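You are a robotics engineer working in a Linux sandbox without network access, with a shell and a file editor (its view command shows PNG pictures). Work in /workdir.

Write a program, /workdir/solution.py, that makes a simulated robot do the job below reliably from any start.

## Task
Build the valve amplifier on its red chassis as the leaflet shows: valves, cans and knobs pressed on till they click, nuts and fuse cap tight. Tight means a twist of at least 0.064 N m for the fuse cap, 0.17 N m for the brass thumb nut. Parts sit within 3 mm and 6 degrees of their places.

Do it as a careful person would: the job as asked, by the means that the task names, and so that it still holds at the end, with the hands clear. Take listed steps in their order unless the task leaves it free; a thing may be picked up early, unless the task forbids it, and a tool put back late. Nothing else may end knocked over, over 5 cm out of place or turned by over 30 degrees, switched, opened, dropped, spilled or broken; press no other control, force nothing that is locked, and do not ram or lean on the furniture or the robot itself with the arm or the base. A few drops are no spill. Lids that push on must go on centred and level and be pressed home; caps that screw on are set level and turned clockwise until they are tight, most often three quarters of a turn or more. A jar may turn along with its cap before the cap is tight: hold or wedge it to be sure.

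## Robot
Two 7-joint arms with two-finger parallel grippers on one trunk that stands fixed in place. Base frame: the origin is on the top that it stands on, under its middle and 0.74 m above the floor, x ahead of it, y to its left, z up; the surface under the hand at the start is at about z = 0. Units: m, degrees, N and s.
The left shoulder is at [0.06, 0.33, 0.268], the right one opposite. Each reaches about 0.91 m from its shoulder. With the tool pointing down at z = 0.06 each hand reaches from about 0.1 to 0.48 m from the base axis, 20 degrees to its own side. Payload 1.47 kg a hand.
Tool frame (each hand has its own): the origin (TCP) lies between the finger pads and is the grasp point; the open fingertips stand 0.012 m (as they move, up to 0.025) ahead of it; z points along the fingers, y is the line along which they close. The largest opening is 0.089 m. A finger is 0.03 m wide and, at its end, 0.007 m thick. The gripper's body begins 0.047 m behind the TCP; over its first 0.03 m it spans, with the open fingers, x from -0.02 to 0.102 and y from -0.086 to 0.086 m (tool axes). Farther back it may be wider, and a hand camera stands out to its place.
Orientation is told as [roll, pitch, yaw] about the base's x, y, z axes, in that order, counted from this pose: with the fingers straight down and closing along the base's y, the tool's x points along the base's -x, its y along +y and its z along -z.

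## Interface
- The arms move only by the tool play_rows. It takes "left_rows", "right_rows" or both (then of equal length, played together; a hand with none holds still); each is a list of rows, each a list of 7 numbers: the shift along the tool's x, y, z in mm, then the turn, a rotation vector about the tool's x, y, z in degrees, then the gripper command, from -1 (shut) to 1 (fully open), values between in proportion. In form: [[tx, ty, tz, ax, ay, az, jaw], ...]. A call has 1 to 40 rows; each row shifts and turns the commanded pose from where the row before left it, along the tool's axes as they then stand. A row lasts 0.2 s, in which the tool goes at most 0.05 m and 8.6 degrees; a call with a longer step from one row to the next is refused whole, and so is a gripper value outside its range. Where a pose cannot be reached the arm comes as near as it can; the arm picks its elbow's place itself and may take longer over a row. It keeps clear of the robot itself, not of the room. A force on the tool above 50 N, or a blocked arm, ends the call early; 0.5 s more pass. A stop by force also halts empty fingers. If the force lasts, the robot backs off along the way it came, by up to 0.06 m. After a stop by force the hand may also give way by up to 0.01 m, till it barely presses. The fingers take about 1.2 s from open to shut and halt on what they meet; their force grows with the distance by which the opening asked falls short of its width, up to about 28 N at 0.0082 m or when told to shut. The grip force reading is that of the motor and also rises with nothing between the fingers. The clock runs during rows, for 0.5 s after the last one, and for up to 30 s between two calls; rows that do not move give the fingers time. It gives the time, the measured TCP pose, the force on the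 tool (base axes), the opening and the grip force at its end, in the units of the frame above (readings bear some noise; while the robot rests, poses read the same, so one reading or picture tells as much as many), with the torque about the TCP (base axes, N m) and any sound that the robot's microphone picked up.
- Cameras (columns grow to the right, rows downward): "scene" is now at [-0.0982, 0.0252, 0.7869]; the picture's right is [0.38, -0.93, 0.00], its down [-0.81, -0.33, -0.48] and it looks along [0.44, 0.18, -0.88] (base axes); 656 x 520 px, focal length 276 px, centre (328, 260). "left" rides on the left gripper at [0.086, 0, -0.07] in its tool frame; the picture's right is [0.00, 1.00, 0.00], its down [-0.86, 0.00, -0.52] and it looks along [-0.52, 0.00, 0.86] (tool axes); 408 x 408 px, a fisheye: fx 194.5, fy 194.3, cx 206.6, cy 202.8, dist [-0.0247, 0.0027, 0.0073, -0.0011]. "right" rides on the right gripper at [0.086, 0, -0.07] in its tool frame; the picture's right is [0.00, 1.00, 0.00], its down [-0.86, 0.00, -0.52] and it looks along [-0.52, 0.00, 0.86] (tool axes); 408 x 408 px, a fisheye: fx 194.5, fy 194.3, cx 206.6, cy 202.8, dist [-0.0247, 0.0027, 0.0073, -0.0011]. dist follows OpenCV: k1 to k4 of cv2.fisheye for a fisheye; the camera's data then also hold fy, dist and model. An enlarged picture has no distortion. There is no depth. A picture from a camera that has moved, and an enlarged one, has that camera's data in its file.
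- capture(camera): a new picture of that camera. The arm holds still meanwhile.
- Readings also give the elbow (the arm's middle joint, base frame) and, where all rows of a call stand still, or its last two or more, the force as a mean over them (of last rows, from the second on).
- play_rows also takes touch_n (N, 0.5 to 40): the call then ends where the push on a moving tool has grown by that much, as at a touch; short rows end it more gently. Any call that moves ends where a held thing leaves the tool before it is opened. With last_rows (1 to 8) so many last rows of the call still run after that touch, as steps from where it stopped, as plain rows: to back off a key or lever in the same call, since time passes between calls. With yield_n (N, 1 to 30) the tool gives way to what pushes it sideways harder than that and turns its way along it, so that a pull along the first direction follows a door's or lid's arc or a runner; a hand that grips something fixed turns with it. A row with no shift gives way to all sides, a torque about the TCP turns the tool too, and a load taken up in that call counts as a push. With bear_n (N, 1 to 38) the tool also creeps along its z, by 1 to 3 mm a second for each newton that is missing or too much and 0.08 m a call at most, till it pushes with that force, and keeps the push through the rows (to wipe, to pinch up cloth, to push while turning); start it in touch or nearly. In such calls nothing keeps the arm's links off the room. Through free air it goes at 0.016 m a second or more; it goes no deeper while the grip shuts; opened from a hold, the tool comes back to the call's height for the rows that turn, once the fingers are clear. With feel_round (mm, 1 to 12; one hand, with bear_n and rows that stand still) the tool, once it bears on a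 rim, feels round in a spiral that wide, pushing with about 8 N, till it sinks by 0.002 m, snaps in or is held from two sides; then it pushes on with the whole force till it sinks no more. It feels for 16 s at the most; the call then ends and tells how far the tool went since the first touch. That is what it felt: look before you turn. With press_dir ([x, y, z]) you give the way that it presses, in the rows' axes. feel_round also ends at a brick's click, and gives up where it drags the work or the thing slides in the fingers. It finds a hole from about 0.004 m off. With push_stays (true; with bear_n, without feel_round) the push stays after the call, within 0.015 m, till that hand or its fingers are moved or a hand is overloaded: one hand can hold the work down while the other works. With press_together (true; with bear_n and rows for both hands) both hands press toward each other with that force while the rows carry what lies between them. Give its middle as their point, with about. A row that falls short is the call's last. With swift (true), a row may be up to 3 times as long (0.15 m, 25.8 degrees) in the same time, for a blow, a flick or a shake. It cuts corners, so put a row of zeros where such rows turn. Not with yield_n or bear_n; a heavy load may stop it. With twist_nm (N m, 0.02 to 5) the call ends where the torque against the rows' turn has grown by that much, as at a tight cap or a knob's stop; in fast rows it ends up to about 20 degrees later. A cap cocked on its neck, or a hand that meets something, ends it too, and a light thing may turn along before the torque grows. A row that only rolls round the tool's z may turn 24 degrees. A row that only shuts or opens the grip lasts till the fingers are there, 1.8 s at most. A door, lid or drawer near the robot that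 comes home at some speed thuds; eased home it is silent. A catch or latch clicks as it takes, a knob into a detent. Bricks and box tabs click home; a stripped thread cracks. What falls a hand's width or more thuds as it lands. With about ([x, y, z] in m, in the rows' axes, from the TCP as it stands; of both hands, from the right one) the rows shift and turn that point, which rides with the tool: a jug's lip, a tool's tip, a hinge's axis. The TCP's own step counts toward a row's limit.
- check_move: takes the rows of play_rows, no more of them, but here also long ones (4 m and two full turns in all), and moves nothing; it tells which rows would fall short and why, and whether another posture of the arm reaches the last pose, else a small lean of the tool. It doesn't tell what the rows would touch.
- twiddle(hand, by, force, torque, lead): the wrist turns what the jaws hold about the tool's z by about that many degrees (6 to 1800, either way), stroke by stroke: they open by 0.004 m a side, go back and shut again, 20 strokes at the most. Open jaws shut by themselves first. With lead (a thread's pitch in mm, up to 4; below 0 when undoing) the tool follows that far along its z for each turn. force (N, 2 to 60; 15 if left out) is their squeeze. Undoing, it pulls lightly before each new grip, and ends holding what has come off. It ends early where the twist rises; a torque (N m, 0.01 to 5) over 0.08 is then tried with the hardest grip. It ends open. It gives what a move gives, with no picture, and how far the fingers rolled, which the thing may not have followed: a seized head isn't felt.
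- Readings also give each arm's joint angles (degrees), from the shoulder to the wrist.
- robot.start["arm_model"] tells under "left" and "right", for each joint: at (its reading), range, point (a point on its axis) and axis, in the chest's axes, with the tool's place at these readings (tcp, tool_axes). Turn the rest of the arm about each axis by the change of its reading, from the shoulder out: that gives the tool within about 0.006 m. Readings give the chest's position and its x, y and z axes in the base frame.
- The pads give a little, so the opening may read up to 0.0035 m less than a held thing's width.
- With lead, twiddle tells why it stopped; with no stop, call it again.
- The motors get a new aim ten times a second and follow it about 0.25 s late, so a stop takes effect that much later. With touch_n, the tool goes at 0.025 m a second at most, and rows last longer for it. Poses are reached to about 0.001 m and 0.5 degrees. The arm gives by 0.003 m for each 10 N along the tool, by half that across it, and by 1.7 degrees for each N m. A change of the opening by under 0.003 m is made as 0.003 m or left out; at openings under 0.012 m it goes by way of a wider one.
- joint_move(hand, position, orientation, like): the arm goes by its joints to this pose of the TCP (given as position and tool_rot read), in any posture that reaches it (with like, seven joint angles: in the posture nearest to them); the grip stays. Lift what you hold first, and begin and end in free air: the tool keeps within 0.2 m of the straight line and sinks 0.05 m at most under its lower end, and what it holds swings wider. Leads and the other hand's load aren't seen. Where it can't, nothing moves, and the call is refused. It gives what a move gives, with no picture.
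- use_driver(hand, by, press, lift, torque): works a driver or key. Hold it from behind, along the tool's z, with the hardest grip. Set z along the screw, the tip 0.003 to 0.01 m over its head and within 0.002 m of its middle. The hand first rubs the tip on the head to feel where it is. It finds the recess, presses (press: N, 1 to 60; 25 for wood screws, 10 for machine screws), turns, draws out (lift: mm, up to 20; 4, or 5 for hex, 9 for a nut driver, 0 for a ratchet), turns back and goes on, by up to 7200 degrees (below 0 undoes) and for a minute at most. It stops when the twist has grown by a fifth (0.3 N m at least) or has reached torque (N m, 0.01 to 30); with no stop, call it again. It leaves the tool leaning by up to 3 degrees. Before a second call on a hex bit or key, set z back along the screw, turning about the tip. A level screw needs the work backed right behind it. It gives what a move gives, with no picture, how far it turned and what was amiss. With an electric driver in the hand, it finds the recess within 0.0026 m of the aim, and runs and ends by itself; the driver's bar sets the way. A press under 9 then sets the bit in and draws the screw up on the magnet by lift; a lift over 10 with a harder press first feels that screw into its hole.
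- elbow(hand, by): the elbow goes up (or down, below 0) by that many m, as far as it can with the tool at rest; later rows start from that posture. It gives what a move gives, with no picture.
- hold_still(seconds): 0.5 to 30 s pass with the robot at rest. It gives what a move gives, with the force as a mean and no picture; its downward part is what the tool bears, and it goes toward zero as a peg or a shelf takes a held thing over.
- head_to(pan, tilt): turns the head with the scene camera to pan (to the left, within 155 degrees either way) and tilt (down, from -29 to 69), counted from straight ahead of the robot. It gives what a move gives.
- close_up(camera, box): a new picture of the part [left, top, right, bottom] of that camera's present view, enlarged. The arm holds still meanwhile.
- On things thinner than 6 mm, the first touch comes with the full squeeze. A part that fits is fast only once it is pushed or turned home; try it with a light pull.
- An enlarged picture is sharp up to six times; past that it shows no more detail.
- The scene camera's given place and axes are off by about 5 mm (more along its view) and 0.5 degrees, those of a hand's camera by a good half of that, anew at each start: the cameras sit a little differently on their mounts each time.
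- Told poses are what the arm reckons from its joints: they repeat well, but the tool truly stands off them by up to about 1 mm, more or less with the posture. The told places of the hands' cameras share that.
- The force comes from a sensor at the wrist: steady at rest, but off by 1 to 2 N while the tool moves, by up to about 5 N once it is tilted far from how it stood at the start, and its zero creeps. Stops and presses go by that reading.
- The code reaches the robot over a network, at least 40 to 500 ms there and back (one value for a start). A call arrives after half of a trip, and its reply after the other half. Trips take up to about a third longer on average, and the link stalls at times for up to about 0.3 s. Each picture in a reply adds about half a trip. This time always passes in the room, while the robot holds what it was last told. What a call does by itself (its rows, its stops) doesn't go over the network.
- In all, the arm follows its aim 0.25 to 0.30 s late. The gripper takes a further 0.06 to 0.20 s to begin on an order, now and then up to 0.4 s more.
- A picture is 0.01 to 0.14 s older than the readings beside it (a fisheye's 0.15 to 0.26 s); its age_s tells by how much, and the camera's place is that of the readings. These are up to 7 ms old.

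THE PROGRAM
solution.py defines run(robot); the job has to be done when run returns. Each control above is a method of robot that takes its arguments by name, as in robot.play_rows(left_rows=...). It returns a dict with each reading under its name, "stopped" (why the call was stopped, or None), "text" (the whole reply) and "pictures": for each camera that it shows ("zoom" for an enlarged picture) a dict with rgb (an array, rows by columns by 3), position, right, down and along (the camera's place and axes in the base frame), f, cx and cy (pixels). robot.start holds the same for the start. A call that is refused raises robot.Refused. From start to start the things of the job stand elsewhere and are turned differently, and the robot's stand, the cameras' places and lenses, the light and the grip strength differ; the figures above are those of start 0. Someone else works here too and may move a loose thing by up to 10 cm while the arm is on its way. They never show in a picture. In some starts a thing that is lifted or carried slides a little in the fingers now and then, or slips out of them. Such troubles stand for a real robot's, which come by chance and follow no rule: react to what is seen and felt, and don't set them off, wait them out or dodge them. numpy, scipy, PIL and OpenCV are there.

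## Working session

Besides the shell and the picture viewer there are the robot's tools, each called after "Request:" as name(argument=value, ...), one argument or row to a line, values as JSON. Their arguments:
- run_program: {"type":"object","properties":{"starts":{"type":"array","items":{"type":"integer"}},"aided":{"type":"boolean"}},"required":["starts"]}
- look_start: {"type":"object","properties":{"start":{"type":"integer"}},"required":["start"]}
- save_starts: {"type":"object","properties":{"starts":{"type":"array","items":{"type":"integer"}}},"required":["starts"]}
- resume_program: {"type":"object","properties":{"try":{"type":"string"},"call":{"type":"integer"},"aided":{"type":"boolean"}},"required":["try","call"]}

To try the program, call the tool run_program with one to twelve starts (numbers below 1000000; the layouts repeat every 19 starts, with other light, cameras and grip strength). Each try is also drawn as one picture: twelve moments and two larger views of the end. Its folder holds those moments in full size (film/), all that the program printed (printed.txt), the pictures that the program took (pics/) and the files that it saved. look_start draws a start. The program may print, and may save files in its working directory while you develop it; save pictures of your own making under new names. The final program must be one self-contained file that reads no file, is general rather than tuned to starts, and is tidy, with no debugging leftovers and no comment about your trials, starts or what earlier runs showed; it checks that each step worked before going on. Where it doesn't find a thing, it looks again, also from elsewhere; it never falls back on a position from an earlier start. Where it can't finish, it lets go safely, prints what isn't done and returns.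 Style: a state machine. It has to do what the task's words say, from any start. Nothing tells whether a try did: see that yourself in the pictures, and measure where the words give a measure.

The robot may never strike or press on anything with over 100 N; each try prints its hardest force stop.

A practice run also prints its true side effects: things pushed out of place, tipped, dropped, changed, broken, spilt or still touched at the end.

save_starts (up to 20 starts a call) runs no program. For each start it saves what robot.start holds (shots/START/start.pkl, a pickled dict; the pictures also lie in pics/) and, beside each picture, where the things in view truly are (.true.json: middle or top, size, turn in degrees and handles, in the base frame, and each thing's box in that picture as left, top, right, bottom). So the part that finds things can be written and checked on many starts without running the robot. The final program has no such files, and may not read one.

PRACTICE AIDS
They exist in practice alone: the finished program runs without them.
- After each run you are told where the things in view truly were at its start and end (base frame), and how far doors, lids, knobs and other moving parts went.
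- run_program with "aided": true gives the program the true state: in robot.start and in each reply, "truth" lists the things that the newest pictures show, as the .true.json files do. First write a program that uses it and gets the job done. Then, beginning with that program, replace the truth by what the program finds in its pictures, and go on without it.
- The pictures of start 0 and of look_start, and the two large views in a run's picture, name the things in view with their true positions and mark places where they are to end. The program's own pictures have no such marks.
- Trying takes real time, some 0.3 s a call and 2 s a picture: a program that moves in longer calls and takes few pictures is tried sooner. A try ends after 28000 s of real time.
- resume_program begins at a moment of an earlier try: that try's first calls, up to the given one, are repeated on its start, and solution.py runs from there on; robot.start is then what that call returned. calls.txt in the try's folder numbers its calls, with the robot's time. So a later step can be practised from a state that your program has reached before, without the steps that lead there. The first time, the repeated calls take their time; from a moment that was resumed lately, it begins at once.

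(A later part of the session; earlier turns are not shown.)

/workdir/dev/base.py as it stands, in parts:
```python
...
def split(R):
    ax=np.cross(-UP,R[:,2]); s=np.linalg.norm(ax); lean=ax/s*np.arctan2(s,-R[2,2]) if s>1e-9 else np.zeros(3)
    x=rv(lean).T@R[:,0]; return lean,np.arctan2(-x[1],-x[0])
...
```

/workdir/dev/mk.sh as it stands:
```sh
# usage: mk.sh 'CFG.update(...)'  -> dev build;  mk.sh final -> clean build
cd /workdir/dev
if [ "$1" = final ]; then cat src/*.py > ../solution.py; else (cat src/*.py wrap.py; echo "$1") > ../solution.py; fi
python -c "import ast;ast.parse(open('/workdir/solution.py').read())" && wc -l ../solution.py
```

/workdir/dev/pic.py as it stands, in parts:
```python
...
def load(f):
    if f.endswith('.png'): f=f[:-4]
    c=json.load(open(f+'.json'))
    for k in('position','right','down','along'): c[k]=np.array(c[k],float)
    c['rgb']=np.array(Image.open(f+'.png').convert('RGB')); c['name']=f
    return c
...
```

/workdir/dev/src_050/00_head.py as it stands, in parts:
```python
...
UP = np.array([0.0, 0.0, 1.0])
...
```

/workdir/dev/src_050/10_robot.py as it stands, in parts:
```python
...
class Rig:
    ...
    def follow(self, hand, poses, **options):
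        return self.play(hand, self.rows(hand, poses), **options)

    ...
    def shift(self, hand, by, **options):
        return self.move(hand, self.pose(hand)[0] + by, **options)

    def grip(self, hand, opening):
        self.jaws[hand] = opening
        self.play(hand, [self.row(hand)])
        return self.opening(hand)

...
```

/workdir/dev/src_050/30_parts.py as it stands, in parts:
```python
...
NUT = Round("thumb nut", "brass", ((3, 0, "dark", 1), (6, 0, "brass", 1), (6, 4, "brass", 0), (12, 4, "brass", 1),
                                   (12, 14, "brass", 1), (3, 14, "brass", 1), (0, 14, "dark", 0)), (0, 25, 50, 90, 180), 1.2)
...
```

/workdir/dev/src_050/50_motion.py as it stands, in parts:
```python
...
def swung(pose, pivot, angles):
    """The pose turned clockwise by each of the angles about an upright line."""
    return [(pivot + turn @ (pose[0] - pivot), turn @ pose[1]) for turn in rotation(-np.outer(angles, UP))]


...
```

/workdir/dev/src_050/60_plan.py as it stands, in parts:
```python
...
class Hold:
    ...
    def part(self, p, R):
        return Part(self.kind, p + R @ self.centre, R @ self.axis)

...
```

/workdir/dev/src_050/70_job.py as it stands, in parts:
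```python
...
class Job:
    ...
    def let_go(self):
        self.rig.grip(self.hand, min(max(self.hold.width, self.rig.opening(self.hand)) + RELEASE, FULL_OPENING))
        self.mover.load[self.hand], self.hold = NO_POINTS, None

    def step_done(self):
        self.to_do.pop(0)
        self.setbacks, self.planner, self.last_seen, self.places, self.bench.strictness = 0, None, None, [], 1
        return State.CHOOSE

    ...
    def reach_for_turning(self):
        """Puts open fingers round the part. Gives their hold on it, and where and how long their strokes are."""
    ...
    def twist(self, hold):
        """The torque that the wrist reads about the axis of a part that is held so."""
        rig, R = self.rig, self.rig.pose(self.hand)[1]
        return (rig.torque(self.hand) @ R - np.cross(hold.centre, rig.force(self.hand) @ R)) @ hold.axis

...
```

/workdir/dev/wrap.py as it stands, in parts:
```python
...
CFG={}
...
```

Request:
run_program(
  starts=[612,613,614,615,616,617,618,619,620,621,622,627],
)

```text
start 612: the program ran to its end; ended at 1549 s after 835 calls; force stops 0; side effects: none; picture: runs/050_start612/film.png
truly, at the start (base frame, m): amplifier chassis middle [0.291, 0.204, 0.077], turned 176.0 degrees; fuse middle [0.23, 0.01, 0.025], turned -90.0 degrees; valve guard middle [0.375, -0.07, 0.02], turned -90.0 degrees; small valve middle [0.223, 0.531, 0.02], turned 174.0 degrees; screening can middle [0.387, 0.393, 0.023], turned -106.0 degrees; power valve middle [0.306, 0.043, 0.025], turned -97.0 degrees; small valve middle [0.285, 0.452, 0.02], turned 81.0 degrees; screening can middle [0.402, 0.472, 0.023], turned -169.0 degrees; power valve middle [0.305, -0.07, 0.053], turned -90.0 degrees; rectifier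 valve middle [0.242, -0.103, 0.024], turned 158.0 degrees; cream knob middle [0.379, 0.617, 0.011], turned 10.0 degrees; cream knob middle [0.269, 0.399, 0.019], turned 108.0 degrees; cream knob middle [0.194, 0.434, 0.019], turned 99.0 degrees; fuse cap middle [0.256, -0.196, 0.02], turned 42.0 degrees; brass thumb nut middle [0.181, -0.182, 0.009], turned 7.0 degrees; brass thumb nut middle [0.233, -0.058, 0.016], turned -55.0 degrees
truly, at the end (base frame, m): amplifier chassis middle [0.291, 0.204, 0.077], turned 176.0 degrees; fuse middle [0.205, 0.269, 0.061], turned 179.0 degrees; valve guard middle [0.291, 0.21, 0.138], turned 176.0 degrees; small valve middle [0.327, 0.207, 0.075], turned 127.0 degrees; screening can middle [0.373, 0.204, 0.077], turned 162.0 degrees; power valve middle [0.267, 0.211, 0.088], turned -39.0 degrees; small valve middle [0.373, 0.204, 0.075], turned -91.0 degrees; screening can middle [0.327, 0.207, 0.077], turned 40.0 degrees; power valve middle [0.214, 0.215, 0.088], turned 120.0 degrees; rectifier valve middle [0.287, 0.149, 0.082], turned -85.0 degrees; cream knob middle [0.34, 0.258, 0.058], turned -111.0 degrees; cream knob middle [0.285, 0.262, 0.058], turned 109.0 degrees; cream knob middle [0.394, 0.255, 0.058], turned 110.0 degrees; fuse cap middle [0.205, 0.269, 0.066], turned 146.0 degrees; brass thumb nut middle [0.41, 0.202, 0.148], turned -116.0 degrees; brass thumb nut middle [0.172, 0.217, 0.148], turned -161.0 degrees
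The amplifier is built.

start 613: the program ran to its end; ended at 1585 s after 979 calls; force stops 0; side effects: none; picture: runs/050_start613/film.png
truly, at the start (base frame, m): amplifier chassis middle [0.275, 0.225, 0.077], turned -90.0 degrees; fuse middle [0.23, 0.01, 0.025], turned -90.0 degrees; valve guard middle [0.375, -0.07, 0.02], turned -90.0 degrees; small valve middle [0.318, 0.461, 0.019], turned -171.0 degrees; screening can middle [0.284, 0.377, 0.014], turned -90.0 degrees; power valve middle [0.305, 0.01, 0.053], turned -90.0 degrees; small valve middle [0.399, 0.409, 0.02], turned -167.0 degrees; screening can middle [0.323, 0.581, 0.023], turned 68.0 degrees; power valve middle [0.305, -0.07, 0.053], turned -90.0 degrees; rectifier valve middle [0.293, -0.122, 0.024], turned 21.0 degrees; cream knob middle [0.221, 0.503, 0.019], turned -80.0 degrees; cream knob middle [0.179, 0.6, 0.014], turned -36.0 degrees; cream knob middle [0.234, 0.396, 0.019], turned 85.0 degrees; fuse cap middle [0.253, -0.073, 0.021], turned -85.0 degrees; brass thumb nut middle [0.255, -0.199, 0.016], turned -16.0 degrees; brass thumb nut middle [0.079, -0.127, 0.007], turned 168.0 degrees
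truly, at the end (base frame, m): amplifier chassis middle [0.275, 0.225, 0.077], turned -90.0 degrees; fuse middle [0.216, 0.135, 0.061], turned -90.0 degrees; valve guard middle [0.27, 0.224, 0.138], turned -90.0 degrees; small valve middle [0.27, 0.307, 0.075], turned 13.0 degrees; screening can middle [0.27, 0.307, 0.077], turned 14.0 degrees; power valve middle [0.27, 0.201, 0.088], turned -70.0 degrees; small valve middle [0.27, 0.261, 0.075], turned -57.0 degrees; screening can middle [0.27, 0.261, 0.077], turned -70.0 degrees; power valve middle [0.27, 0.147, 0.088], turned -140.0 degrees; rectifier valve middle [0.331, 0.225, 0.082], turned 140.0 degrees; cream knob middle [0.218, 0.325, 0.058], turned -170.0 degrees; cream knob middle [0.218, 0.215, 0.058], turned -160.0 degrees; cream knob middle [0.218, 0.27, 0.058], turned 45.0 degrees; fuse cap middle [0.216, 0.135, 0.066], turned 121.0 degrees; brass thumb nut middle [0.27, 0.106, 0.148], turned -51.0 degrees; brass thumb nut middle [0.27, 0.344, 0.148], turned 48.0 degrees
The amplifier is built.

start 614: the program ran to its end; ended at 1602 s after 987 calls; force stops 0; side effects: none; picture: runs/050_start614/film.png
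truly, at the start (base frame, m): amplifier chassis middle [0.252, 0.224, 0.077], turned -100.0 degrees; fuse middle [0.23, 0.01, 0.025], turned -90.0 degrees; valve guard middle [0.375, -0.07, 0.02], turned -90.0 degrees; small valve middle [0.116, 0.547, 0.011], turned -48.0 degrees; screening can middle [0.406, 0.494, 0.023], turned -16.0 degrees; power valve middle [0.305, -0.024, 0.024], turned -7.0 degrees; small valve middle [0.26, 0.587, 0.019], turned -20.0 degrees; screening can middle [0.236, 0.412, 0.023], turned -19.0 degrees; power valve middle [0.305, -0.07, 0.053], turned -90.0 degrees; rectifier valve middle [0.304, -0.187, 0.024], turned -10.0 degrees; cream knob middle [0.262, 0.533, 0.019], turned -2.0 degrees; cream knob middle [0.208, 0.549, 0.019], turned -170.0 degrees; cream knob middle [0.383, 0.645, 0.01], turned -13.0 degrees; fuse cap middle [0.171, -0.113, 0.011], turned -167.0 degrees; brass thumb nut middle [0.267, -0.122, 0.016], turned 104.0 degrees; brass thumb nut middle [0.216, -0.184, 0.016], turned 76.0 degrees
truly, at the end (base frame, m): amplifier chassis middle [0.252, 0.224, 0.077], turned -100.0 degrees; fuse middle [0.179, 0.145, 0.061], turned -90.0 degrees; valve guard middle [0.247, 0.225, 0.138], turned -99.0 degrees; small valve middle [0.253, 0.26, 0.075], turned -61.0 degrees; screening can middle [0.253, 0.26, 0.077], turned 38.0 degrees; power valve middle [0.243, 0.201, 0.088], turned 123.0 degrees; small valve middle [0.26, 0.305, 0.075], turned 2.0 degrees; screening can middle [0.261, 0.306, 0.077], turned 42.0 degrees; power valve middle [0.234, 0.148, 0.088], turned -50.0 degrees; rectifier valve middle [0.308, 0.214, 0.082], turned 166.0 degrees; cream knob middle [0.203, 0.278, 0.058], turned 8.0 degrees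; cream knob middle [0.212, 0.332, 0.058], turned 119.0 degrees; cream knob middle [0.194, 0.223, 0.058], turned -64.0 degrees; fuse cap middle [0.179, 0.145, 0.066], turned 17.0 degrees; brass thumb nut middle [0.227, 0.107, 0.148], turned -52.0 degrees; brass thumb nut middle [0.267, 0.342, 0.148], turned 71.0 degrees
rectifier: the part has slipped
middle knob: the fingers did not close on the part as they should
The amplifier is built.

start 615: the program ran to its end; ended at 1490 s after 934 calls; force stops 0; side effects: none; picture: runs/050_start615/film.png
truly, at the start (base frame, m): amplifier chassis middle [0.306, 0.222, 0.077], turned 5.0 degrees; fuse middle [0.237, 0.011, 0.025], turned -91.0 degrees; valve guard middle [0.381, -0.07, 0.02], turned -91.0 degrees; small valve middle [0.27, 0.432, 0.019], turned 162.0 degrees; screening can middle [0.301, 0.588, 0.023], turned 137.0 degrees; power valve middle [0.255, -0.172, 0.024], turned 10.0 degrees; small valve middle [0.383, 0.343, 0.011], turned 141.0 degrees; screening can middle [0.393, 0.593, 0.023], turned 124.0 degrees; power valve middle [0.329, -0.042, 0.024], turned 38.0 degrees; rectifier valve middle [0.271, -0.106, 0.024], turned -122.0 degrees; cream knob middle [0.139, 0.45, 0.01], turned -123.0 degrees; cream knob middle [0.357, 0.463, 0.019], turned -89.0 degrees; cream knob middle [0.394, 0.526, 0.019], turned 63.0 degrees; fuse cap middle [0.219, -0.075, 0.021], turned -34.0 degrees; brass thumb nut middle [0.318, -0.199, 0.016], turned 135.0 degrees; brass thumb nut middle [0.322, 0.075, 0.011], turned 174.0 degrees
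truly, at the end (base frame, m): amplifier chassis middle [0.307, 0.222, 0.077], turned 5.0 degrees; fuse middle [0.401, 0.171, 0.061], turned -4.0 degrees; valve guard middle [0.308, 0.216, 0.138], turned 5.0 degrees; small valve middle [0.272, 0.213, 0.076], turned 59.0 degrees; screening can middle [0.225, 0.21, 0.077], turned 70.0 degrees; power valve middle [0.331, 0.219, 0.088], turned -130.0 degrees; small valve middle [0.225, 0.21, 0.075], turned -146.0 degrees; screening can middle [0.271, 0.214, 0.077], turned -39.0 degrees; power valve middle [0.385, 0.224, 0.088], turned -131.0 degrees; rectifier valve middle [0.302, 0.278, 0.082], turned -118.0 degrees; cream knob middle [0.321, 0.166, 0.058], turned 172.0 degrees; cream knob middle [0.267, 0.161, 0.058], turned -69.0 degrees; cream knob middle [0.212, 0.157, 0.058], turned 122.0 degrees; fuse cap middle [0.401, 0.171, 0.066], turned 122.0 degrees; brass thumb nut middle [0.188, 0.207, 0.148], turned 157.0 degrees; brass thumb nut middle [0.426, 0.227, 0.148], turned 46.0 degrees
rectifier: the second hand did not get hold of the part
rectifier: the second hand did not get hold of the part
rectifier: the second hand did not get hold of the part
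rectifier: the part met something before it was down
The amplifier is built.

start 616: the program ran to its end; ended at 1414 s after 834 calls; force stops 0; side effects: none; picture: runs/050_start616/film.png
truly, at the start (base frame, m): amplifier chassis middle [0.311, 0.188, 0.077], turned 174.0 degrees; fuse middle [0.23, 0.01, 0.025], turned -90.0 degrees; valve guard middle [0.375, -0.07, 0.02], turned -90.0 degrees; small valve middle [0.332, 0.318, 0.011], turned -94.0 degrees; screening can middle [0.322, 0.563, 0.023], turned 2.0 degrees; power valve middle [0.322, 0.044, 0.024], turned 28.0 degrees; small valve middle [0.358, 0.34, 0.011], turned 52.0 degrees; screening can middle [0.374, 0.569, 0.023], turned 162.0 degrees; power valve middle [0.307, -0.109, 0.025], turned 68.0 degrees; rectifier valve middle [0.21, -0.268, 0.015], turned -154.0 degrees; cream knob middle [0.249, 0.532, 0.019], turned 150.0 degrees; cream knob middle [0.196, 0.479, 0.019], turned 24.0 degrees; cream knob middle [0.303, 0.612, 0.014], turned -109.0 degrees; fuse cap middle [0.235, -0.098, 0.02], turned -42.0 degrees; brass thumb nut middle [0.208, -0.16, 0.016], turned -130.0 degrees; brass thumb nut middle [0.178, -0.061, 0.01], turned 30.0 degrees
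truly, at the end (base frame, m): amplifier chassis middle [0.311, 0.188, 0.077], turned 174.0 degrees; fuse middle [0.228, 0.257, 0.061], turned -180.0 degrees; valve guard middle [0.311, 0.194, 0.138], turned -6.0 degrees; small valve middle [0.393, 0.185, 0.075], turned -66.0 degrees; screening can middle [0.347, 0.189, 0.077], turned 152.0 degrees; power valve middle [0.234, 0.202, 0.088], turned -71.0 degrees; small valve middle [0.347, 0.189, 0.075], turned 173.0 degrees; screening can middle [0.393, 0.185, 0.077], turned 133.0 degrees; power valve middle [0.287, 0.196, 0.088], turned -61.0 degrees; rectifier valve middle [0.305, 0.133, 0.082], turned -166.0 degrees; cream knob middle [0.416, 0.234, 0.058], turned 80.0 degrees; cream knob middle [0.362, 0.24, 0.058], turned 36.0 degrees; cream knob middle [0.307, 0.246, 0.058], turned -124.0 degrees; fuse cap middle [0.228, 0.257, 0.066], turned 136.0 degrees; brass thumb nut middle [0.43, 0.181, 0.148], turned 146.0 degrees; brass thumb nut middle [0.193, 0.206, 0.148], turned -77.0 degrees
The amplifier is built.

start 617: the program ran to its end; ended at 1656 s after 814 calls; force stops 0; side effects: none; picture: runs/050_start617/film.png
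truly, at the start (base frame, m): amplifier chassis middle [0.275, 0.225, 0.077], turned -90.0 degrees; fuse middle [0.23, 0.01, 0.025], turned -90.0 degrees; valve guard middle [0.375, -0.07, 0.02], turned -90.0 degrees; small valve middle [0.299, 0.568, 0.02], turned 13.0 degrees; screening can middle [0.318, 0.453, 0.023], turned 24.0 degrees; power valve middle [0.305, 0.01, 0.053], turned -90.0 degrees; small valve middle [0.212, 0.497, 0.02], turned 141.0 degrees; screening can middle [0.406, 0.601, 0.023], turned 46.0 degrees; power valve middle [0.318, -0.1, 0.024], turned 115.0 degrees; rectifier valve middle [0.28, -0.169, 0.023], turned 43.0 degrees; cream knob middle [0.2, 0.609, 0.014], turned 32.0 degrees; cream knob middle [0.341, 0.399, 0.019], turned -147.0 degrees; cream knob middle [0.255, 0.451, 0.019], turned 135.0 degrees; fuse cap middle [0.217, -0.092, 0.02], turned 4.0 degrees; brass thumb nut middle [0.261, -0.106, 0.016], turned 107.0 degrees; brass thumb nut middle [0.26, -0.058, 0.016], turned -162.0 degrees
truly, at the end (base frame, m): amplifier chassis middle [0.275, 0.225, 0.077], turned -90.0 degrees; fuse middle [0.216, 0.135, 0.061], turned -89.0 degrees; valve guard middle [0.27, 0.226, 0.138], turned -90.0 degrees; small valve middle [0.27, 0.307, 0.075], turned -21.0 degrees; screening can middle [0.27, 0.307, 0.077], turned -69.0 degrees; power valve middle [0.27, 0.201, 0.088], turned -70.0 degrees; small valve middle [0.27, 0.261, 0.075], turned -80.0 degrees; screening can middle [0.27, 0.261, 0.077], turned -70.0 degrees; power valve middle [0.27, 0.147, 0.088], turned 122.0 degrees; rectifier valve middle [0.331, 0.225, 0.082], turned 149.0 degrees; cream knob middle [0.218, 0.215, 0.058], turned -19.0 degrees; cream knob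 middle [0.218, 0.325, 0.058], turned 173.0 degrees; cream knob middle [0.218, 0.27, 0.058], turned -137.0 degrees; fuse cap middle [0.216, 0.135, 0.066], turned 76.0 degrees; brass thumb nut middle [0.27, 0.106, 0.148], turned 68.0 degrees; brass thumb nut middle [0.27, 0.344, 0.148], turned 77.0 degrees
right knob: the fingers did not close on the part as they should
The amplifier is built.

start 618: the program ran to its end; ended at 1643 s after 1026 calls; force stops 0; side effects: none; picture: runs/050_start618/film.png
truly, at the start (base frame, m): amplifier chassis middle [0.29, 0.231, 0.077], turned -147.0 degrees; fuse middle [0.23, 0.01, 0.025], turned -90.0 degrees; valve guard middle [0.375, -0.07, 0.02], turned -90.0 degrees; small valve middle [0.338, 0.464, 0.02], turned 93.0 degrees; screening can middle [0.337, 0.552, 0.023], turned 47.0 degrees; power valve middle [0.305, 0.01, 0.053], turned -90.0 degrees; small valve middle [0.296, 0.461, 0.019], turned 30.0 degrees; screening can middle [0.363, 0.41, 0.023], turned -174.0 degrees; power valve middle [0.284, -0.094, 0.024], turned 51.0 degrees; rectifier valve middle [0.144, -0.038, 0.015], turned -62.0 degrees; cream knob middle [0.147, 0.535, 0.01], turned 135.0 degrees; cream knob middle [0.386, 0.466, 0.019], turned 139.0 degrees; cream knob middle [0.205, 0.571, 0.019], turned -149.0 degrees; fuse cap middle [0.347, -0.248, 0.011], turned 97.0 degrees; brass thumb nut middle [0.22, -0.2, 0.016], turned -179.0 degrees; brass thumb nut middle [0.28, -0.211, 0.011], turned -112.0 degrees
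truly, at the end (base frame, m): amplifier chassis middle [0.29, 0.231, 0.077], turned -146.0 degrees; fuse middle [0.182, 0.231, 0.061], turned 161.0 degrees; valve guard middle [0.288, 0.235, 0.138], turned 34.0 degrees; small valve middle [0.317, 0.256, 0.075], turned 83.0 degrees; screening can middle [0.355, 0.281, 0.077], turned -169.0 degrees; power valve middle [0.267, 0.222, 0.088], turned -157.0 degrees; small valve middle [0.355, 0.281, 0.075], turned 88.0 degrees; screening can middle [0.317, 0.255, 0.077], turned -100.0 degrees; power valve middle [0.222, 0.192, 0.088], turned 10.0 degrees; rectifier valve middle [0.321, 0.185, 0.082], turned 17.0 degrees; cream knob middle [0.295, 0.304, 0.058], turned 145.0 degrees; cream knob middle [0.341, 0.334, 0.058], turned 58.0 degrees; cream knob middle [0.25, 0.273, 0.058], turned 121.0 degrees; fuse cap middle [0.182, 0.23, 0.066], turned -161.0 degrees; brass thumb nut middle [0.386, 0.301, 0.148], turned 85.0 degrees; brass thumb nut middle [0.188, 0.169, 0.148], turned 49.0 degrees
The amplifier is built.

start 619: the program ran to its end; ended at 1658 s after 859 calls; force stops 0; side effects: none; picture: runs/050_start619/film.png
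truly, at the start (base frame, m): amplifier chassis middle [0.275, 0.225, 0.077], turned -90.0 degrees; fuse middle [0.23, 0.01, 0.025], turned -90.0 degrees; valve guard middle [0.375, -0.07, 0.02], turned -90.0 degrees; small valve middle [0.287, 0.472, 0.02], turned -138.0 degrees; screening can middle [0.227, 0.551, 0.023], turned 60.0 degrees; power valve middle [0.313, -0.023, 0.024], turned 0.0 degrees; small valve middle [0.343, 0.578, 0.02], turned -180.0 degrees; screening can middle [0.304, 0.537, 0.023], turned 85.0 degrees; power valve middle [0.305, -0.07, 0.053], turned -90.0 degrees; rectifier valve middle [0.305, -0.15, 0.047], turned -90.0 degrees; cream knob middle [0.381, 0.413, 0.019], turned -172.0 degrees; cream knob middle [0.342, 0.435, 0.019], turned 100.0 degrees; cream knob middle [0.393, 0.472, 0.019], turned -45.0 degrees; fuse cap middle [0.235, -0.201, 0.021], turned -95.0 degrees; brass thumb nut middle [0.292, -0.212, 0.01], turned 2.0 degrees; brass thumb nut middle [0.192, -0.155, 0.016], turned 65.0 degrees
truly, at the end (base frame, m): amplifier chassis middle [0.275, 0.225, 0.077], turned -90.0 degrees; fuse middle [0.217, 0.135, 0.061], turned -91.0 degrees; valve guard middle [0.27, 0.226, 0.138], turned -90.0 degrees; small valve middle [0.27, 0.261, 0.075], turned 56.0 degrees; screening can middle [0.27, 0.307, 0.077], turned -69.0 degrees; power valve middle [0.27, 0.201, 0.088], turned 139.0 degrees; small valve middle [0.27, 0.307, 0.075], turned 19.0 degrees; screening can middle [0.27, 0.261, 0.077], turned -69.0 degrees; power valve middle [0.27, 0.147, 0.088], turned -140.0 degrees; rectifier valve middle [0.331, 0.225, 0.082], turned -90.0 degrees; cream knob middle [0.218, 0.325, 0.058], turned 98.0 degrees; cream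 knob middle [0.218, 0.215, 0.058], turned 156.0 degrees; cream knob middle [0.218, 0.27, 0.058], turned 16.0 degrees; fuse cap middle [0.216, 0.135, 0.066], turned 101.0 degrees; brass thumb nut middle [0.27, 0.344, 0.148], turned -54.0 degrees; brass thumb nut middle [0.27, 0.106, 0.148], turned 60.0 degrees
middle knob: the fingers did not close on the part as they should
The amplifier is built.

start 620: the program ran to its end; ended at 1374 s after 881 calls; force stops 0; side effects: none; picture: runs/050_start620/film.png
truly, at the start (base frame, m): amplifier chassis middle [0.275, 0.225, 0.077], turned -90.0 degrees; fuse middle [0.23, 0.01, 0.025], turned -90.0 degrees; valve guard middle [0.375, -0.07, 0.02], turned -90.0 degrees; small valve middle [0.346, 0.47, 0.02], turned -36.0 degrees; screening can middle [0.361, 0.392, 0.023], turned -177.0 degrees; power valve middle [0.31, 0.048, 0.024], turned -128.0 degrees; small valve middle [0.246, 0.422, 0.02], turned 46.0 degrees; screening can middle [0.278, 0.596, 0.023], turned 35.0 degrees; power valve middle [0.282, -0.103, 0.025], turned -107.0 degrees; rectifier valve middle [0.1, -0.044, 0.015], turned -10.0 degrees; cream knob middle [0.393, 0.583, 0.019], turned -1.0 degrees; cream knob middle [0.196, 0.587, 0.019], turned -77.0 degrees; cream knob middle [0.294, 0.541, 0.019], turned 147.0 degrees; fuse cap middle [0.23, -0.045, 0.025], turned -90.0 degrees; brass thumb nut middle [0.254, -0.2, 0.016], turned 58.0 degrees; brass thumb nut middle [0.223, -0.129, 0.016], turned 3.0 degrees
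truly, at the end (base frame, m): amplifier chassis middle [0.275, 0.225, 0.077], turned -90.0 degrees; fuse middle [0.216, 0.135, 0.061], turned -89.0 degrees; valve guard middle [0.271, 0.224, 0.138], turned 90.0 degrees; small valve middle [0.27, 0.261, 0.075], turned -57.0 degrees; screening can middle [0.27, 0.261, 0.077], turned -70.0 degrees; power valve middle [0.27, 0.147, 0.088], turned 109.0 degrees; small valve middle [0.27, 0.307, 0.075], turned 24.0 degrees; screening can middle [0.27, 0.307, 0.077], turned -61.0 degrees; power valve middle [0.27, 0.201, 0.088], turned 126.0 degrees; rectifier valve middle [0.331, 0.225, 0.082], turned 57.0 degrees; cream knob middle [0.218, 0.325, 0.058], turned 149.0 degrees; cream knob middle [0.218, 0.215, 0.058], turned -36.0 degrees; cream knob middle [0.218, 0.27, 0.058], turned -163.0 degrees; fuse cap middle [0.216, 0.135, 0.066], turned -90.0 degrees; brass thumb nut middle [0.27, 0.344, 0.148], turned 74.0 degrees; brass thumb nut middle [0.27, 0.106, 0.148], turned -48.0 degrees
The amplifier is built.

start 621: the program ran to its end; ended at 1422 s after 843 calls; force stops 0; side effects: none; picture: runs/050_start621/film.png
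truly, at the start (base frame, m): amplifier chassis middle [0.303, 0.228, 0.077], turned 16.0 degrees; fuse middle [0.23, 0.01, 0.025], turned -90.0 degrees; valve guard middle [0.375, -0.07, 0.02], turned -90.0 degrees; small valve middle [0.223, 0.313, 0.011], turned -80.0 degrees; screening can middle [0.357, 0.609, 0.021], turned -31.0 degrees; power valve middle [0.305, 0.01, 0.053], turned -90.0 degrees; small valve middle [0.345, 0.529, 0.02], turned -65.0 degrees; screening can middle [0.414, 0.43, 0.022], turned 66.0 degrees; power valve middle [0.257, -0.143, 0.024], turned 52.0 degrees; rectifier valve middle [0.251, -0.06, 0.024], turned -119.0 degrees; cream knob middle [0.259, 0.593, 0.019], turned 26.0 degrees; cream knob middle [0.196, 0.491, 0.019], turned -40.0 degrees; cream knob middle [0.244, 0.515, 0.019], turned -173.0 degrees; fuse cap middle [0.172, -0.041, 0.011], turned 170.0 degrees; brass thumb nut middle [0.199, -0.111, 0.016], turned -32.0 degrees; brass thumb nut middle [0.202, -0.183, 0.016], turned -162.0 degrees
truly, at the end (base frame, m): amplifier chassis middle [0.303, 0.228, 0.077], turned 16.0 degrees; fuse middle [0.406, 0.195, 0.061], turned 10.0 degrees; valve guard middle [0.306, 0.224, 0.138], turned -164.0 degrees; small valve middle [0.226, 0.201, 0.075], turned 170.0 degrees; screening can middle [0.27, 0.214, 0.077], turned -27.0 degrees; power valve middle [0.38, 0.244, 0.088], turned -40.0 degrees; small valve middle [0.271, 0.214, 0.075], turned 74.0 degrees; screening can middle [0.226, 0.201, 0.077], turned 6.0 degrees; power valve middle [0.328, 0.23, 0.088], turned -107.0 degrees; rectifier valve middle [0.289, 0.282, 0.082], turned -120.0 degrees; cream knob middle [0.328, 0.176, 0.058], turned 106.0 degrees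; cream knob middle [0.223, 0.146, 0.058], turned -160.0 degrees; cream knob middle [0.276, 0.161, 0.058], turned -153.0 degrees; fuse cap middle [0.406, 0.196, 0.066], turned -97.0 degrees; brass thumb nut middle [0.19, 0.191, 0.148], turned -154.0 degrees; brass thumb nut middle [0.419, 0.256, 0.148], turned -147.0 degrees
The amplifier is built.

start 622: the program ran to its end; ended at 1423 s after 803 calls; force stops 0; side effects: none; picture: runs/050_start622/film.png
truly, at the start (base frame, m): amplifier chassis middle [0.275, 0.225, 0.077], turned -90.0 degrees; fuse middle [0.23, 0.01, 0.025], turned -90.0 degrees; valve guard middle [0.375, -0.07, 0.02], turned -90.0 degrees; small valve middle [0.208, 0.442, 0.02], turned 170.0 degrees; screening can middle [0.372, 0.391, 0.023], turned -17.0 degrees; power valve middle [0.305, 0.01, 0.053], turned -90.0 degrees; small valve middle [0.303, 0.465, 0.02], turned 107.0 degrees; screening can middle [0.241, 0.6, 0.023], turned 23.0 degrees; power valve middle [0.084, -0.108, 0.016], turned -169.0 degrees; rectifier valve middle [0.294, -0.108, 0.024], turned -121.0 degrees; cream knob middle [0.303, 0.611, 0.014], turned -10.0 degrees; cream knob middle [0.249, 0.511, 0.019], turned -53.0 degrees; cream knob middle [0.199, 0.401, 0.019], turned 89.0 degrees; fuse cap middle [0.222, -0.196, 0.021], turned 82.0 degrees; brass thumb nut middle [0.292, -0.186, 0.016], turned -96.0 degrees; brass thumb nut middle [0.23, -0.155, 0.016], turned -90.0 degrees
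truly, at the end (base frame, m): amplifier chassis middle [0.275, 0.225, 0.077], turned -90.0 degrees; fuse middle [0.216, 0.135, 0.061], turned -90.0 degrees; valve guard middle [0.27, 0.225, 0.138], turned 90.0 degrees; small valve middle [0.27, 0.307, 0.075], turned 6.0 degrees; screening can middle [0.27, 0.307, 0.077], turned -71.0 degrees; power valve middle [0.27, 0.201, 0.088], turned -70.0 degrees; small valve middle [0.27, 0.261, 0.075], turned -67.0 degrees; screening can middle [0.27, 0.261, 0.077], turned -70.0 degrees; power valve middle [0.27, 0.147, 0.088], turned 176.0 degrees; rectifier valve middle [0.331, 0.225, 0.082], turned 141.0 degrees; cream knob middle [0.218, 0.325, 0.058], turned 147.0 degrees; cream knob middle [0.218, 0.27, 0.058], turned 17.0 degrees; cream knob middle [0.218, 0.215, 0.058], turned -122.0 degrees; fuse cap middle [0.216, 0.135, 0.066], turned 84.0 degrees; brass thumb nut middle [0.27, 0.106, 0.148], turned 163.0 degrees; brass thumb nut middle [0.27, 0.344, 0.148], turned -112.0 degrees
The amplifier is built.

start 627: the program ran to its end; ended at 1552 s after 1007 calls; force stops 0; side effects: none; picture: runs/050_start627/film.png
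truly, at the start (base frame, m): amplifier chassis middle [0.291, 0.206, 0.077], turned -159.0 degrees; fuse middle [0.23, 0.01, 0.025], turned -90.0 degrees; valve guard middle [0.375, -0.07, 0.02], turned -90.0 degrees; small valve middle [0.444, 0.349, 0.011], turned 147.0 degrees; screening can middle [0.346, 0.51, 0.023], turned 131.0 degrees; power valve middle [0.305, 0.01, 0.053], turned -90.0 degrees; small valve middle [0.336, 0.412, 0.019], turned -166.0 degrees; screening can middle [0.181, 0.501, 0.021], turned 79.0 degrees; power valve middle [0.305, -0.07, 0.053], turned -90.0 degrees; rectifier valve middle [0.307, -0.185, 0.024], turned -13.0 degrees; cream knob middle [0.262, 0.649, 0.01], turned -92.0 degrees; cream knob middle [0.213, 0.371, 0.011], turned 170.0 degrees; cream knob middle [0.415, 0.51, 0.019], turned 90.0 degrees; fuse cap middle [0.255, -0.06, 0.021], turned 71.0 degrees; brass thumb nut middle [0.181, -0.152, 0.009], turned -4.0 degrees; brass thumb nut middle [0.198, -0.094, 0.016], turned 179.0 degrees
truly, at the end (base frame, m): amplifier chassis middle [0.291, 0.207, 0.077], turned -159.0 degrees; fuse middle [0.187, 0.231, 0.061], turned -170.0 degrees; valve guard middle [0.29, 0.212, 0.138], turned 21.0 degrees; small valve middle [0.366, 0.24, 0.075], turned -8.0 degrees; screening can middle [0.366, 0.24, 0.077], turned 51.0 degrees; power valve middle [0.267, 0.203, 0.088], turned -160.0 degrees; small valve middle [0.323, 0.224, 0.075], turned -23.0 degrees; screening can middle [0.323, 0.224, 0.077], turned 133.0 degrees; power valve middle [0.216, 0.184, 0.088], turned -100.0 degrees; rectifier valve middle [0.311, 0.155, 0.082], turned -52.0 degrees; cream knob middle [0.262, 0.257, 0.058], turned -68.0 degrees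; cream knob middle [0.313, 0.276, 0.058], turned 44.0 degrees; cream knob middle [0.365, 0.295, 0.058], turned 10.0 degrees; fuse cap middle [0.186, 0.23, 0.066], turned 80.0 degrees; brass thumb nut middle [0.178, 0.17, 0.148], turned -145.0 degrees; brass thumb nut middle [0.401, 0.253, 0.148], turned 92.0 degrees
The amplifier is built.
```

```bash
cd /workdir/dev; python - <<'E'
s=open('endcheck.py').read()
D='''D={612:"291 204 176|f 205 269 61|g 291 210 138 176|s 327 207 75|s 373 204 75|c 373 204 77|c 327 207 77|p 267 211 88|p 214 215 88|r 287 149 82|k 340 258 58|k 285 262 58|k 394 255 58|u 205 269 66|n 410 202 148|n 172 217 148",
613:"275 225 -90|f 216 135 61|g 270 224 138 -90|s 270 307 75|s 270 261 75|c 270 307 77|c 270 261 77|p 270 201 88|p 270 147 88|r 331 225 82|k 218 325 58|k 218 215 58|k 218 270 58|u 216 135 66|n 270 106 148|n 270 344 148",
614:"252 224 -100|f 179 145 61|g 247 225 138 -99|s 253 260 75|s 260 305 75|c 253 260 77|c 261 306 77|p 243 201 88|p 234 148 88|r 308 214 82|k 203 278 58|k 212 332 58|k 194 223 58|u 179 145 66|n 227 107 148|n 267 342 148",
615:"307 222 5|f 401 171 61|g 308 216 138 5|s 272 213 76|s 225 210 75|c 225 210 77|c 271 214 77|p 331 219 88|p 385 224 88|r 302 278 82|k 321 166 58|k 267 161 58|k 212 157 58|u 401 171 66|n 188 207 148|n 426 227 148",
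616:"311 188 174|f 228 257 61|g 311 194 138 -6|s 393 185 75|s 347 189 75|c 347 189 77|c 393 185 77|p 234 202 88|p 287 196 88|r 305 133 82|k 416 234 58|k 362 240 58|k 307 246 58|u 228 257 66|n 430 181 148|n 193 206 148",
617:"275 225 -90|f 216 135 61|g 270 226 138 -90|s 270 307 75|s 270 261 75|c 270 307 77|c 270 261 77|p 270 201 88|p 270 147 88|r 331 225 82|k 218 215 58|k 218 325 58|k 218 270 58|u 216 135 66|n 270 106 148|n 270 344 148",
618:"290 231 -146|f 182 231 61|g 288 235 138 34|s 317 256 75|s 355 281 75|c 355 281 77|c 317 255 77|p 267 222 88|p 222 192 88|r 321 185 82|k 295 304 58|k 341 334 58|k 250 273 58|u 182 230 66|n 386 301 148|n 188 169 148",
619:"275 225 -90|f 217 135 61|g 270 226 138 -90|s 270 261 75|s 270 307 75|c 270 307 77|c 270 261 77|p 270 201 88|p 270 147 88|r 331 225 82|k 218 325 58|k 218 215 58|k 218 270 58|u 216 135 66|n 270 344 148|n 270 106 148",
620:"275 225 -90|f 216 135 61|g 271 224 138 90|s 270 261 75|s 270 307 75|c 270 261 77|c 270 307 77|p 270 147 88|p 270 201 88|r 331 225 82|k 218 325 58|k 218 215 58|k 218 270 58|u 216 135 66|n 270 344 148|n 270 106 148",
621:"303 228 16|f 406 195 61|g 306 224 138 -164|s 226 201 75|s 271 214 75|c 270 214 77|c 226 201 77|p 380 244 88|p 328 230 88|r 289 282 82|k 328 176 58|k 223 146 58|k 276 161 58|u 406 196 66|n 190 191 148|n 419 256 148",
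622:"275 225 -90|f 216 135 61|g 270 225 138 90|s 270 307 75|s 270 261 75|c 270 307 77|c 270 261 77|p 270 201 88|p 270 147 88|r 331 225 82|k 218 325 58|k 218 270 58|k 218 215 58|u 216 135 66|n 270 106 148|n 270 344 148",
627:"291 207 -159|f 187 231 61|g 290 212 138 21|s 366 240 75|s 323 224 75|c 366 240 77|c 323 224 77|p 267 203 88|p 216 184 88|r 311 155 82|k 262 257 58|k 313 276 58|k 365 295 58|u 186 230 66|n 178 170 148|n 401 253 148"}
'''
exec(s[:s.index('D={')]+D+s[s.index('P=dict'):])
E
cd ..; python - <<'E'
import cv2,glob,numpy as np
def T(f):
    im=cv2.resize(cv2.imread(f),(220,220),interpolation=cv2.INTER_AREA); cv2.putText(im,f.split('/')[1][-3:]+':'+f.split('/')[-1][:4],(2,14),0,.5,(255,0,255),1); return im
L=lambda s: sorted(glob.glob(f'runs/050_start{s}/pics/*_zoom.png'),key=lambda f:int(f.split('/')[-1].split('_')[0]))
rows=[L(614)[23:29],L(615)[23:29],L(614)[-16:-10],L(617)[-6:],L(619)[-16:-10]]
cv2.imwrite('pics/m.png',np.vstack([np.hstack([T(f) for f in r]) for r in rows]))
E
grep -n close_up runs/050_start620/calls.txt | tail -16 | tr '\n' ' '
```

```text
612 15 places filled, worst 1.3 mm (k) guard yaw 0.0
613 15 places filled, worst 1.0 mm (g) guard yaw 0.0
614 15 places filled, worst 1.5 mm (s) guard yaw 1.0
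615 15 places filled, worst 1.4 mm (s) guard yaw 0.0
616 15 places filled, worst 1.2 mm (g) guard yaw 0.0
617 15 places filled, worst 1.0 mm (g) guard yaw 0.0
618 15 places filled, worst 1.5 mm (f) guard yaw 0.0
619 15 places filled, worst 1.0 mm (g) guard yaw 0.0
620 15 places filled, worst 1.4 mm (g) guard yaw 0.0
621 15 places filled, worst 1.8 mm (g) guard yaw 0.0
622 15 places filled, worst 0.0 mm (u) guard yaw 0.0
627 15 places filled, worst 1.7 mm (f) guard yaw 0.0
631:631 990.7 s close_up 645:645 1006.0 s close_up 764:764 1186.3 s close_up 769:769 1198.0 s close_up 772:772 1201.8 s close_up 780:780 1215.5 s close_up 783:783 1218.4 s close_up 794:794 1240.7 s close_up 797:797 1244.7 s close_up 821:821 1277.4 s close_up 824:824 1280.2 s close_up 832:832 1291.4 s close_up 855:855 1337.3 s close_up 858:858 1339.8 s close_up 866:866 1352.1 s close_up 869:869 1357.3 s close_up 
```

View /workdir/pics/m.png

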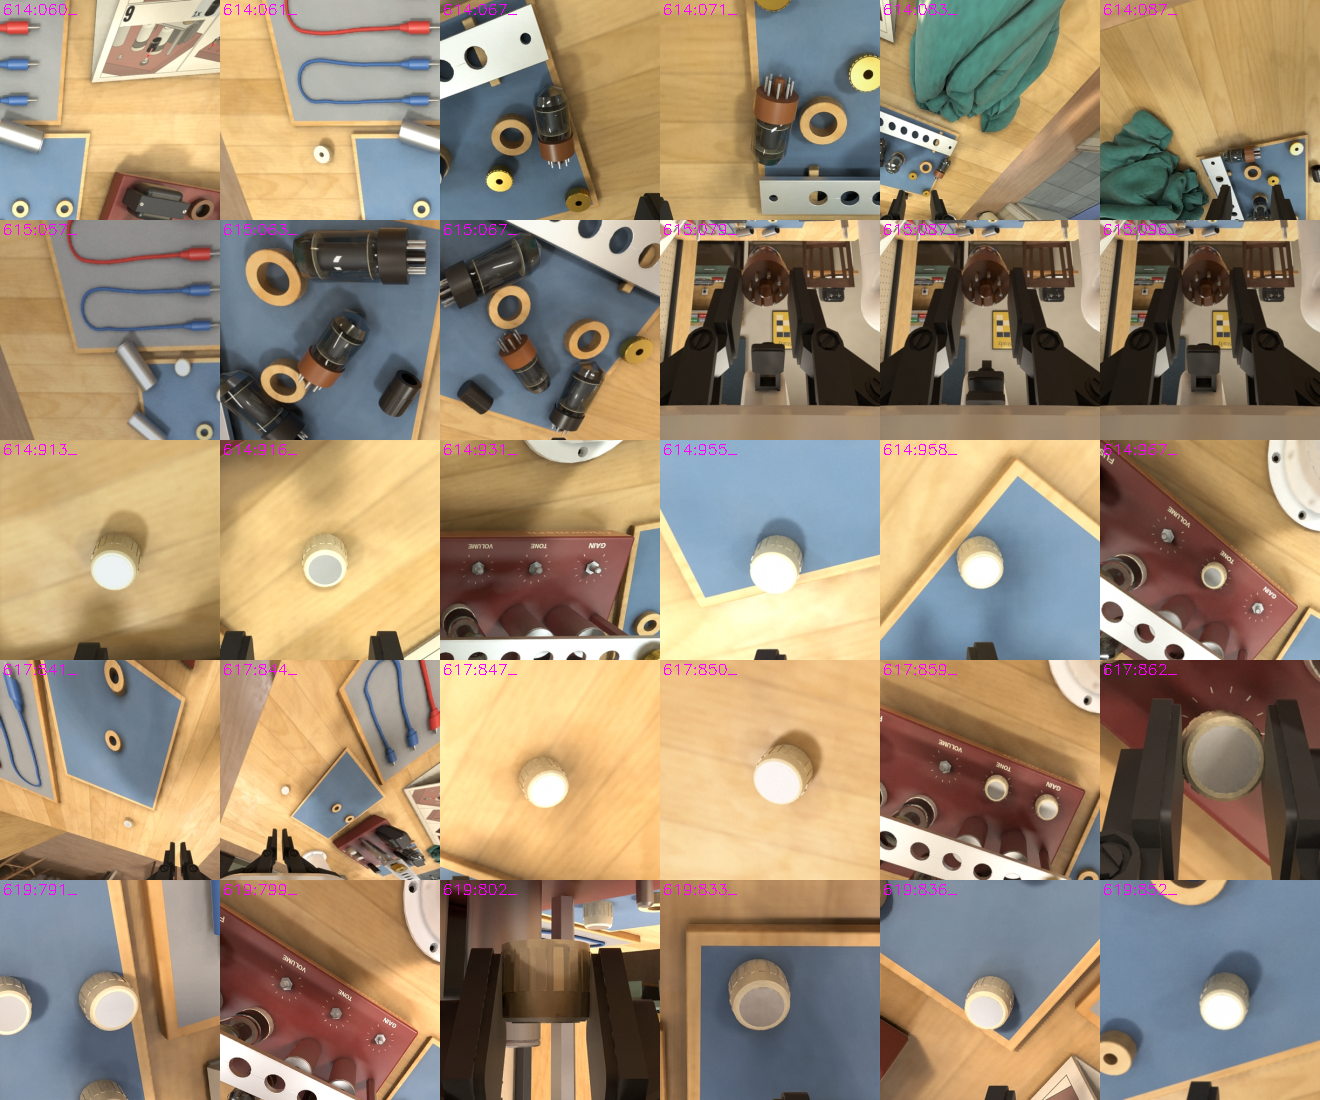

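```bash
cd /workdir/dev; sed -n '765,769p' ../runs/050_start620/calls.txt; python - <<'E'
import pickle, numpy as np
st=pickle.load(open('/workdir/shots/12/start.pkl','rb'))
def L(v):
    if isinstance(v,dict): return {k:L(x) for k,x in v.items()}
    if isinstance(v,np.ndarray): return v.tolist()
    if isinstance(v,(list,tuple)): return [L(x) for x in v]
    if isinstance(v,np.generic): return v.item()
    return v
for p in st['pictures'].values(): p.pop('rgb')
st.pop('truth',None); st.pop('text',None)
open('res620.txt','w').write(f'''
CFG.update(bad=4,tmax=2500,rec=0,steps=[8,9,11],virtual=list(range(12)),start={L(st)!r})
for _p in CFG['start']['pictures'].values():
    for _k in ('position','right','down','along'): _p[_k]=np.array(_p[_k])
def _tt(self):
    hold,start,angle=self.reach_for_turning(); rig,hand,step=self.rig,self.hand,self.planner.step
    need=.17 if step.kind is NUT else .064
    slack=self.twist(hold); rig.grip(hand,0); seen=[]
    for _ in range(12):
        pose=rig.pose(hand); rig.follow(hand,swung(pose,hold.part(*pose).centre,[1.0]*3)); seen.append(round(float(self.twist(hold)-slack),3))
        if seen[-1]>need: break
    print(step.name,'need',need,'twist per degree-step',seen)
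    self.hold=hold; self.let_go(); rig.shift(hand,.04*UP)
    return self.step_done()
Job.tighten=_tt
''')
E
bash mk.sh "$(cat res620.txt)"
```

```text
765 1187.9 s play_rows
766 1188.9 s play_rows
767 1194.4 s check_move
768 1198.0 s play_rows
769 1198.0 s close_up
2550 ../solution.py
```

Request:
resume_program(
  try="050_start620",
  call=768,
)

```text
start 620: the program ran to its end; ended at 1267 s after 75 calls; force stops 0; side effects: none; picture: runs/051_start620/film.png
truly, at the start (base frame, m): amplifier chassis middle [0.275, 0.225, 0.077], turned -90.0 degrees; fuse middle [0.23, 0.01, 0.025], turned -90.0 degrees; valve guard middle [0.375, -0.07, 0.02], turned -90.0 degrees; small valve middle [0.346, 0.47, 0.02], turned -36.0 degrees; screening can middle [0.361, 0.392, 0.023], turned -177.0 degrees; power valve middle [0.31, 0.048, 0.024], turned -128.0 degrees; small valve middle [0.246, 0.422, 0.02], turned 46.0 degrees; screening can middle [0.278, 0.596, 0.023], turned 35.0 degrees; power valve middle [0.282, -0.103, 0.025], turned -107.0 degrees; rectifier valve middle [0.1, -0.044, 0.015], turned -10.0 degrees; cream knob middle [0.393, 0.583, 0.019], turned -1.0 degrees; cream knob middle [0.196, 0.587, 0.019], turned -77.0 degrees; cream knob middle [0.294, 0.541, 0.019], turned 147.0 degrees; fuse cap middle [0.23, -0.045, 0.025], turned -90.0 degrees; brass thumb nut middle [0.254, -0.2, 0.016], turned 58.0 degrees; brass thumb nut middle [0.223, -0.129, 0.016], turned 3.0 degrees
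truly, at the end (base frame, m): amplifier chassis middle [0.275, 0.225, 0.077], turned -90.0 degrees; fuse middle [0.216, 0.135, 0.061], turned -89.0 degrees; valve guard middle [0.271, 0.224, 0.138], turned 90.0 degrees; small valve middle [0.27, 0.261, 0.075], turned -57.0 degrees; screening can middle [0.27, 0.261, 0.077], turned -70.0 degrees; power valve middle [0.27, 0.147, 0.088], turned 109.0 degrees; small valve middle [0.27, 0.307, 0.075], turned 24.0 degrees; screening can middle [0.27, 0.307, 0.077], turned -61.0 degrees; power valve middle [0.27, 0.201, 0.088], turned 126.0 degrees; rectifier valve middle [0.331, 0.225, 0.082], turned 57.0 degrees; cream knob middle [0.393, 0.583, 0.019], turned -1.0 degrees; cream knob middle [0.196, 0.587, 0.019], turned -77.0 degrees; cream knob middle [0.294, 0.541, 0.019], turned 147.0 degrees; fuse cap middle [0.216, 0.135, 0.066], turned -90.0 degrees; brass thumb nut middle [0.27, 0.344, 0.148], turned 74.0 degrees; brass thumb nut middle [0.27, 0.106, 0.148], turned -48.0 degrees
hold,start,angle=self.reach_for_turning(); rig,hand,step=self.rig,self.hand,self.planner.step
                     ~~~~~~~~~~~~~~~~~~~~~~^^
  File "solution.py", line 2326, in reach_for_turning
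    self.eyes.check_chassis(self.hand)
    ~~~~~~~~~~~~~~~~~~~~~~~^^^^^^^^^^^
  File "solution.py", line 2471, in w
    try: r=f(self,*a,**k)
           ~^^^^^^^^^^^^^
  File "solution.py", line 1538, in check_chassis
    self.face_dials(hand, bench.chassis)
    ~~~~~~~~~~~~~~~^^^^^^^^^^^^^^^^^^^^^
  File "solution.py", line 1519, in face_dials
    self.mover.look_at(hand, chassis.dial_marks(), chassis.yaw - 90, 12, 0.26, strict=16, field=40)
    ~~~~~~~~~~~~~~~~~~^^^^^^^^^^^^^^^^^^^^^^^^^^^^^^^^^^^^^^^^^^^^^^^^^^^^^^^^^^^^^^^^^^^^^^^^^^^^^
  File "solution.py", line 1371, in look_at
    arm, camera = self.rig.arms[hand], self.rig.cameras[hand]
                  ~~~~~~~~~~~~~^^^^^^
KeyError: None

end t=1266 calls=75 real=144 cpu=29
```

```bash
cd /workdir; cp dev/final_050.py solution.py; cmp solution.py runs/050_start620/solution.py && echo "solution.py is the tested file"; python - <<'E'
import cv2,glob,numpy as np
def T(f):
    im=cv2.resize(cv2.imread(f),(220,220),interpolation=cv2.INTER_AREA); cv2.putText(im,f.split('/')[1][-3:]+':'+f.split('/')[-1][:4],(2,14),0,.5,(255,0,255),1); return im
L=lambda s: sorted(glob.glob(f'runs/050_start{s}/pics/*_zoom.png'),key=lambda f:int(f.split('/')[-1].split('_')[0]))
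rows=[L(614)[-22:-16],L(617)[-11:-5],L(619)[-21:-15]]
ends=[cv2.resize(cv2.imread(sorted(glob.glob(f'runs/050_start{s}/film/*'))[-1])[60:400,100:520],(330,267)) for s in [*range(612,623),627]]
cv2.imwrite('pics/m.png',np.vstack([np.hstack([T(f) for f in r]) for r in rows]+[np.hstack(ends[i:i+4]) for i in (0,4,8)]))
E
```

```text
solution.py is the tested file
```

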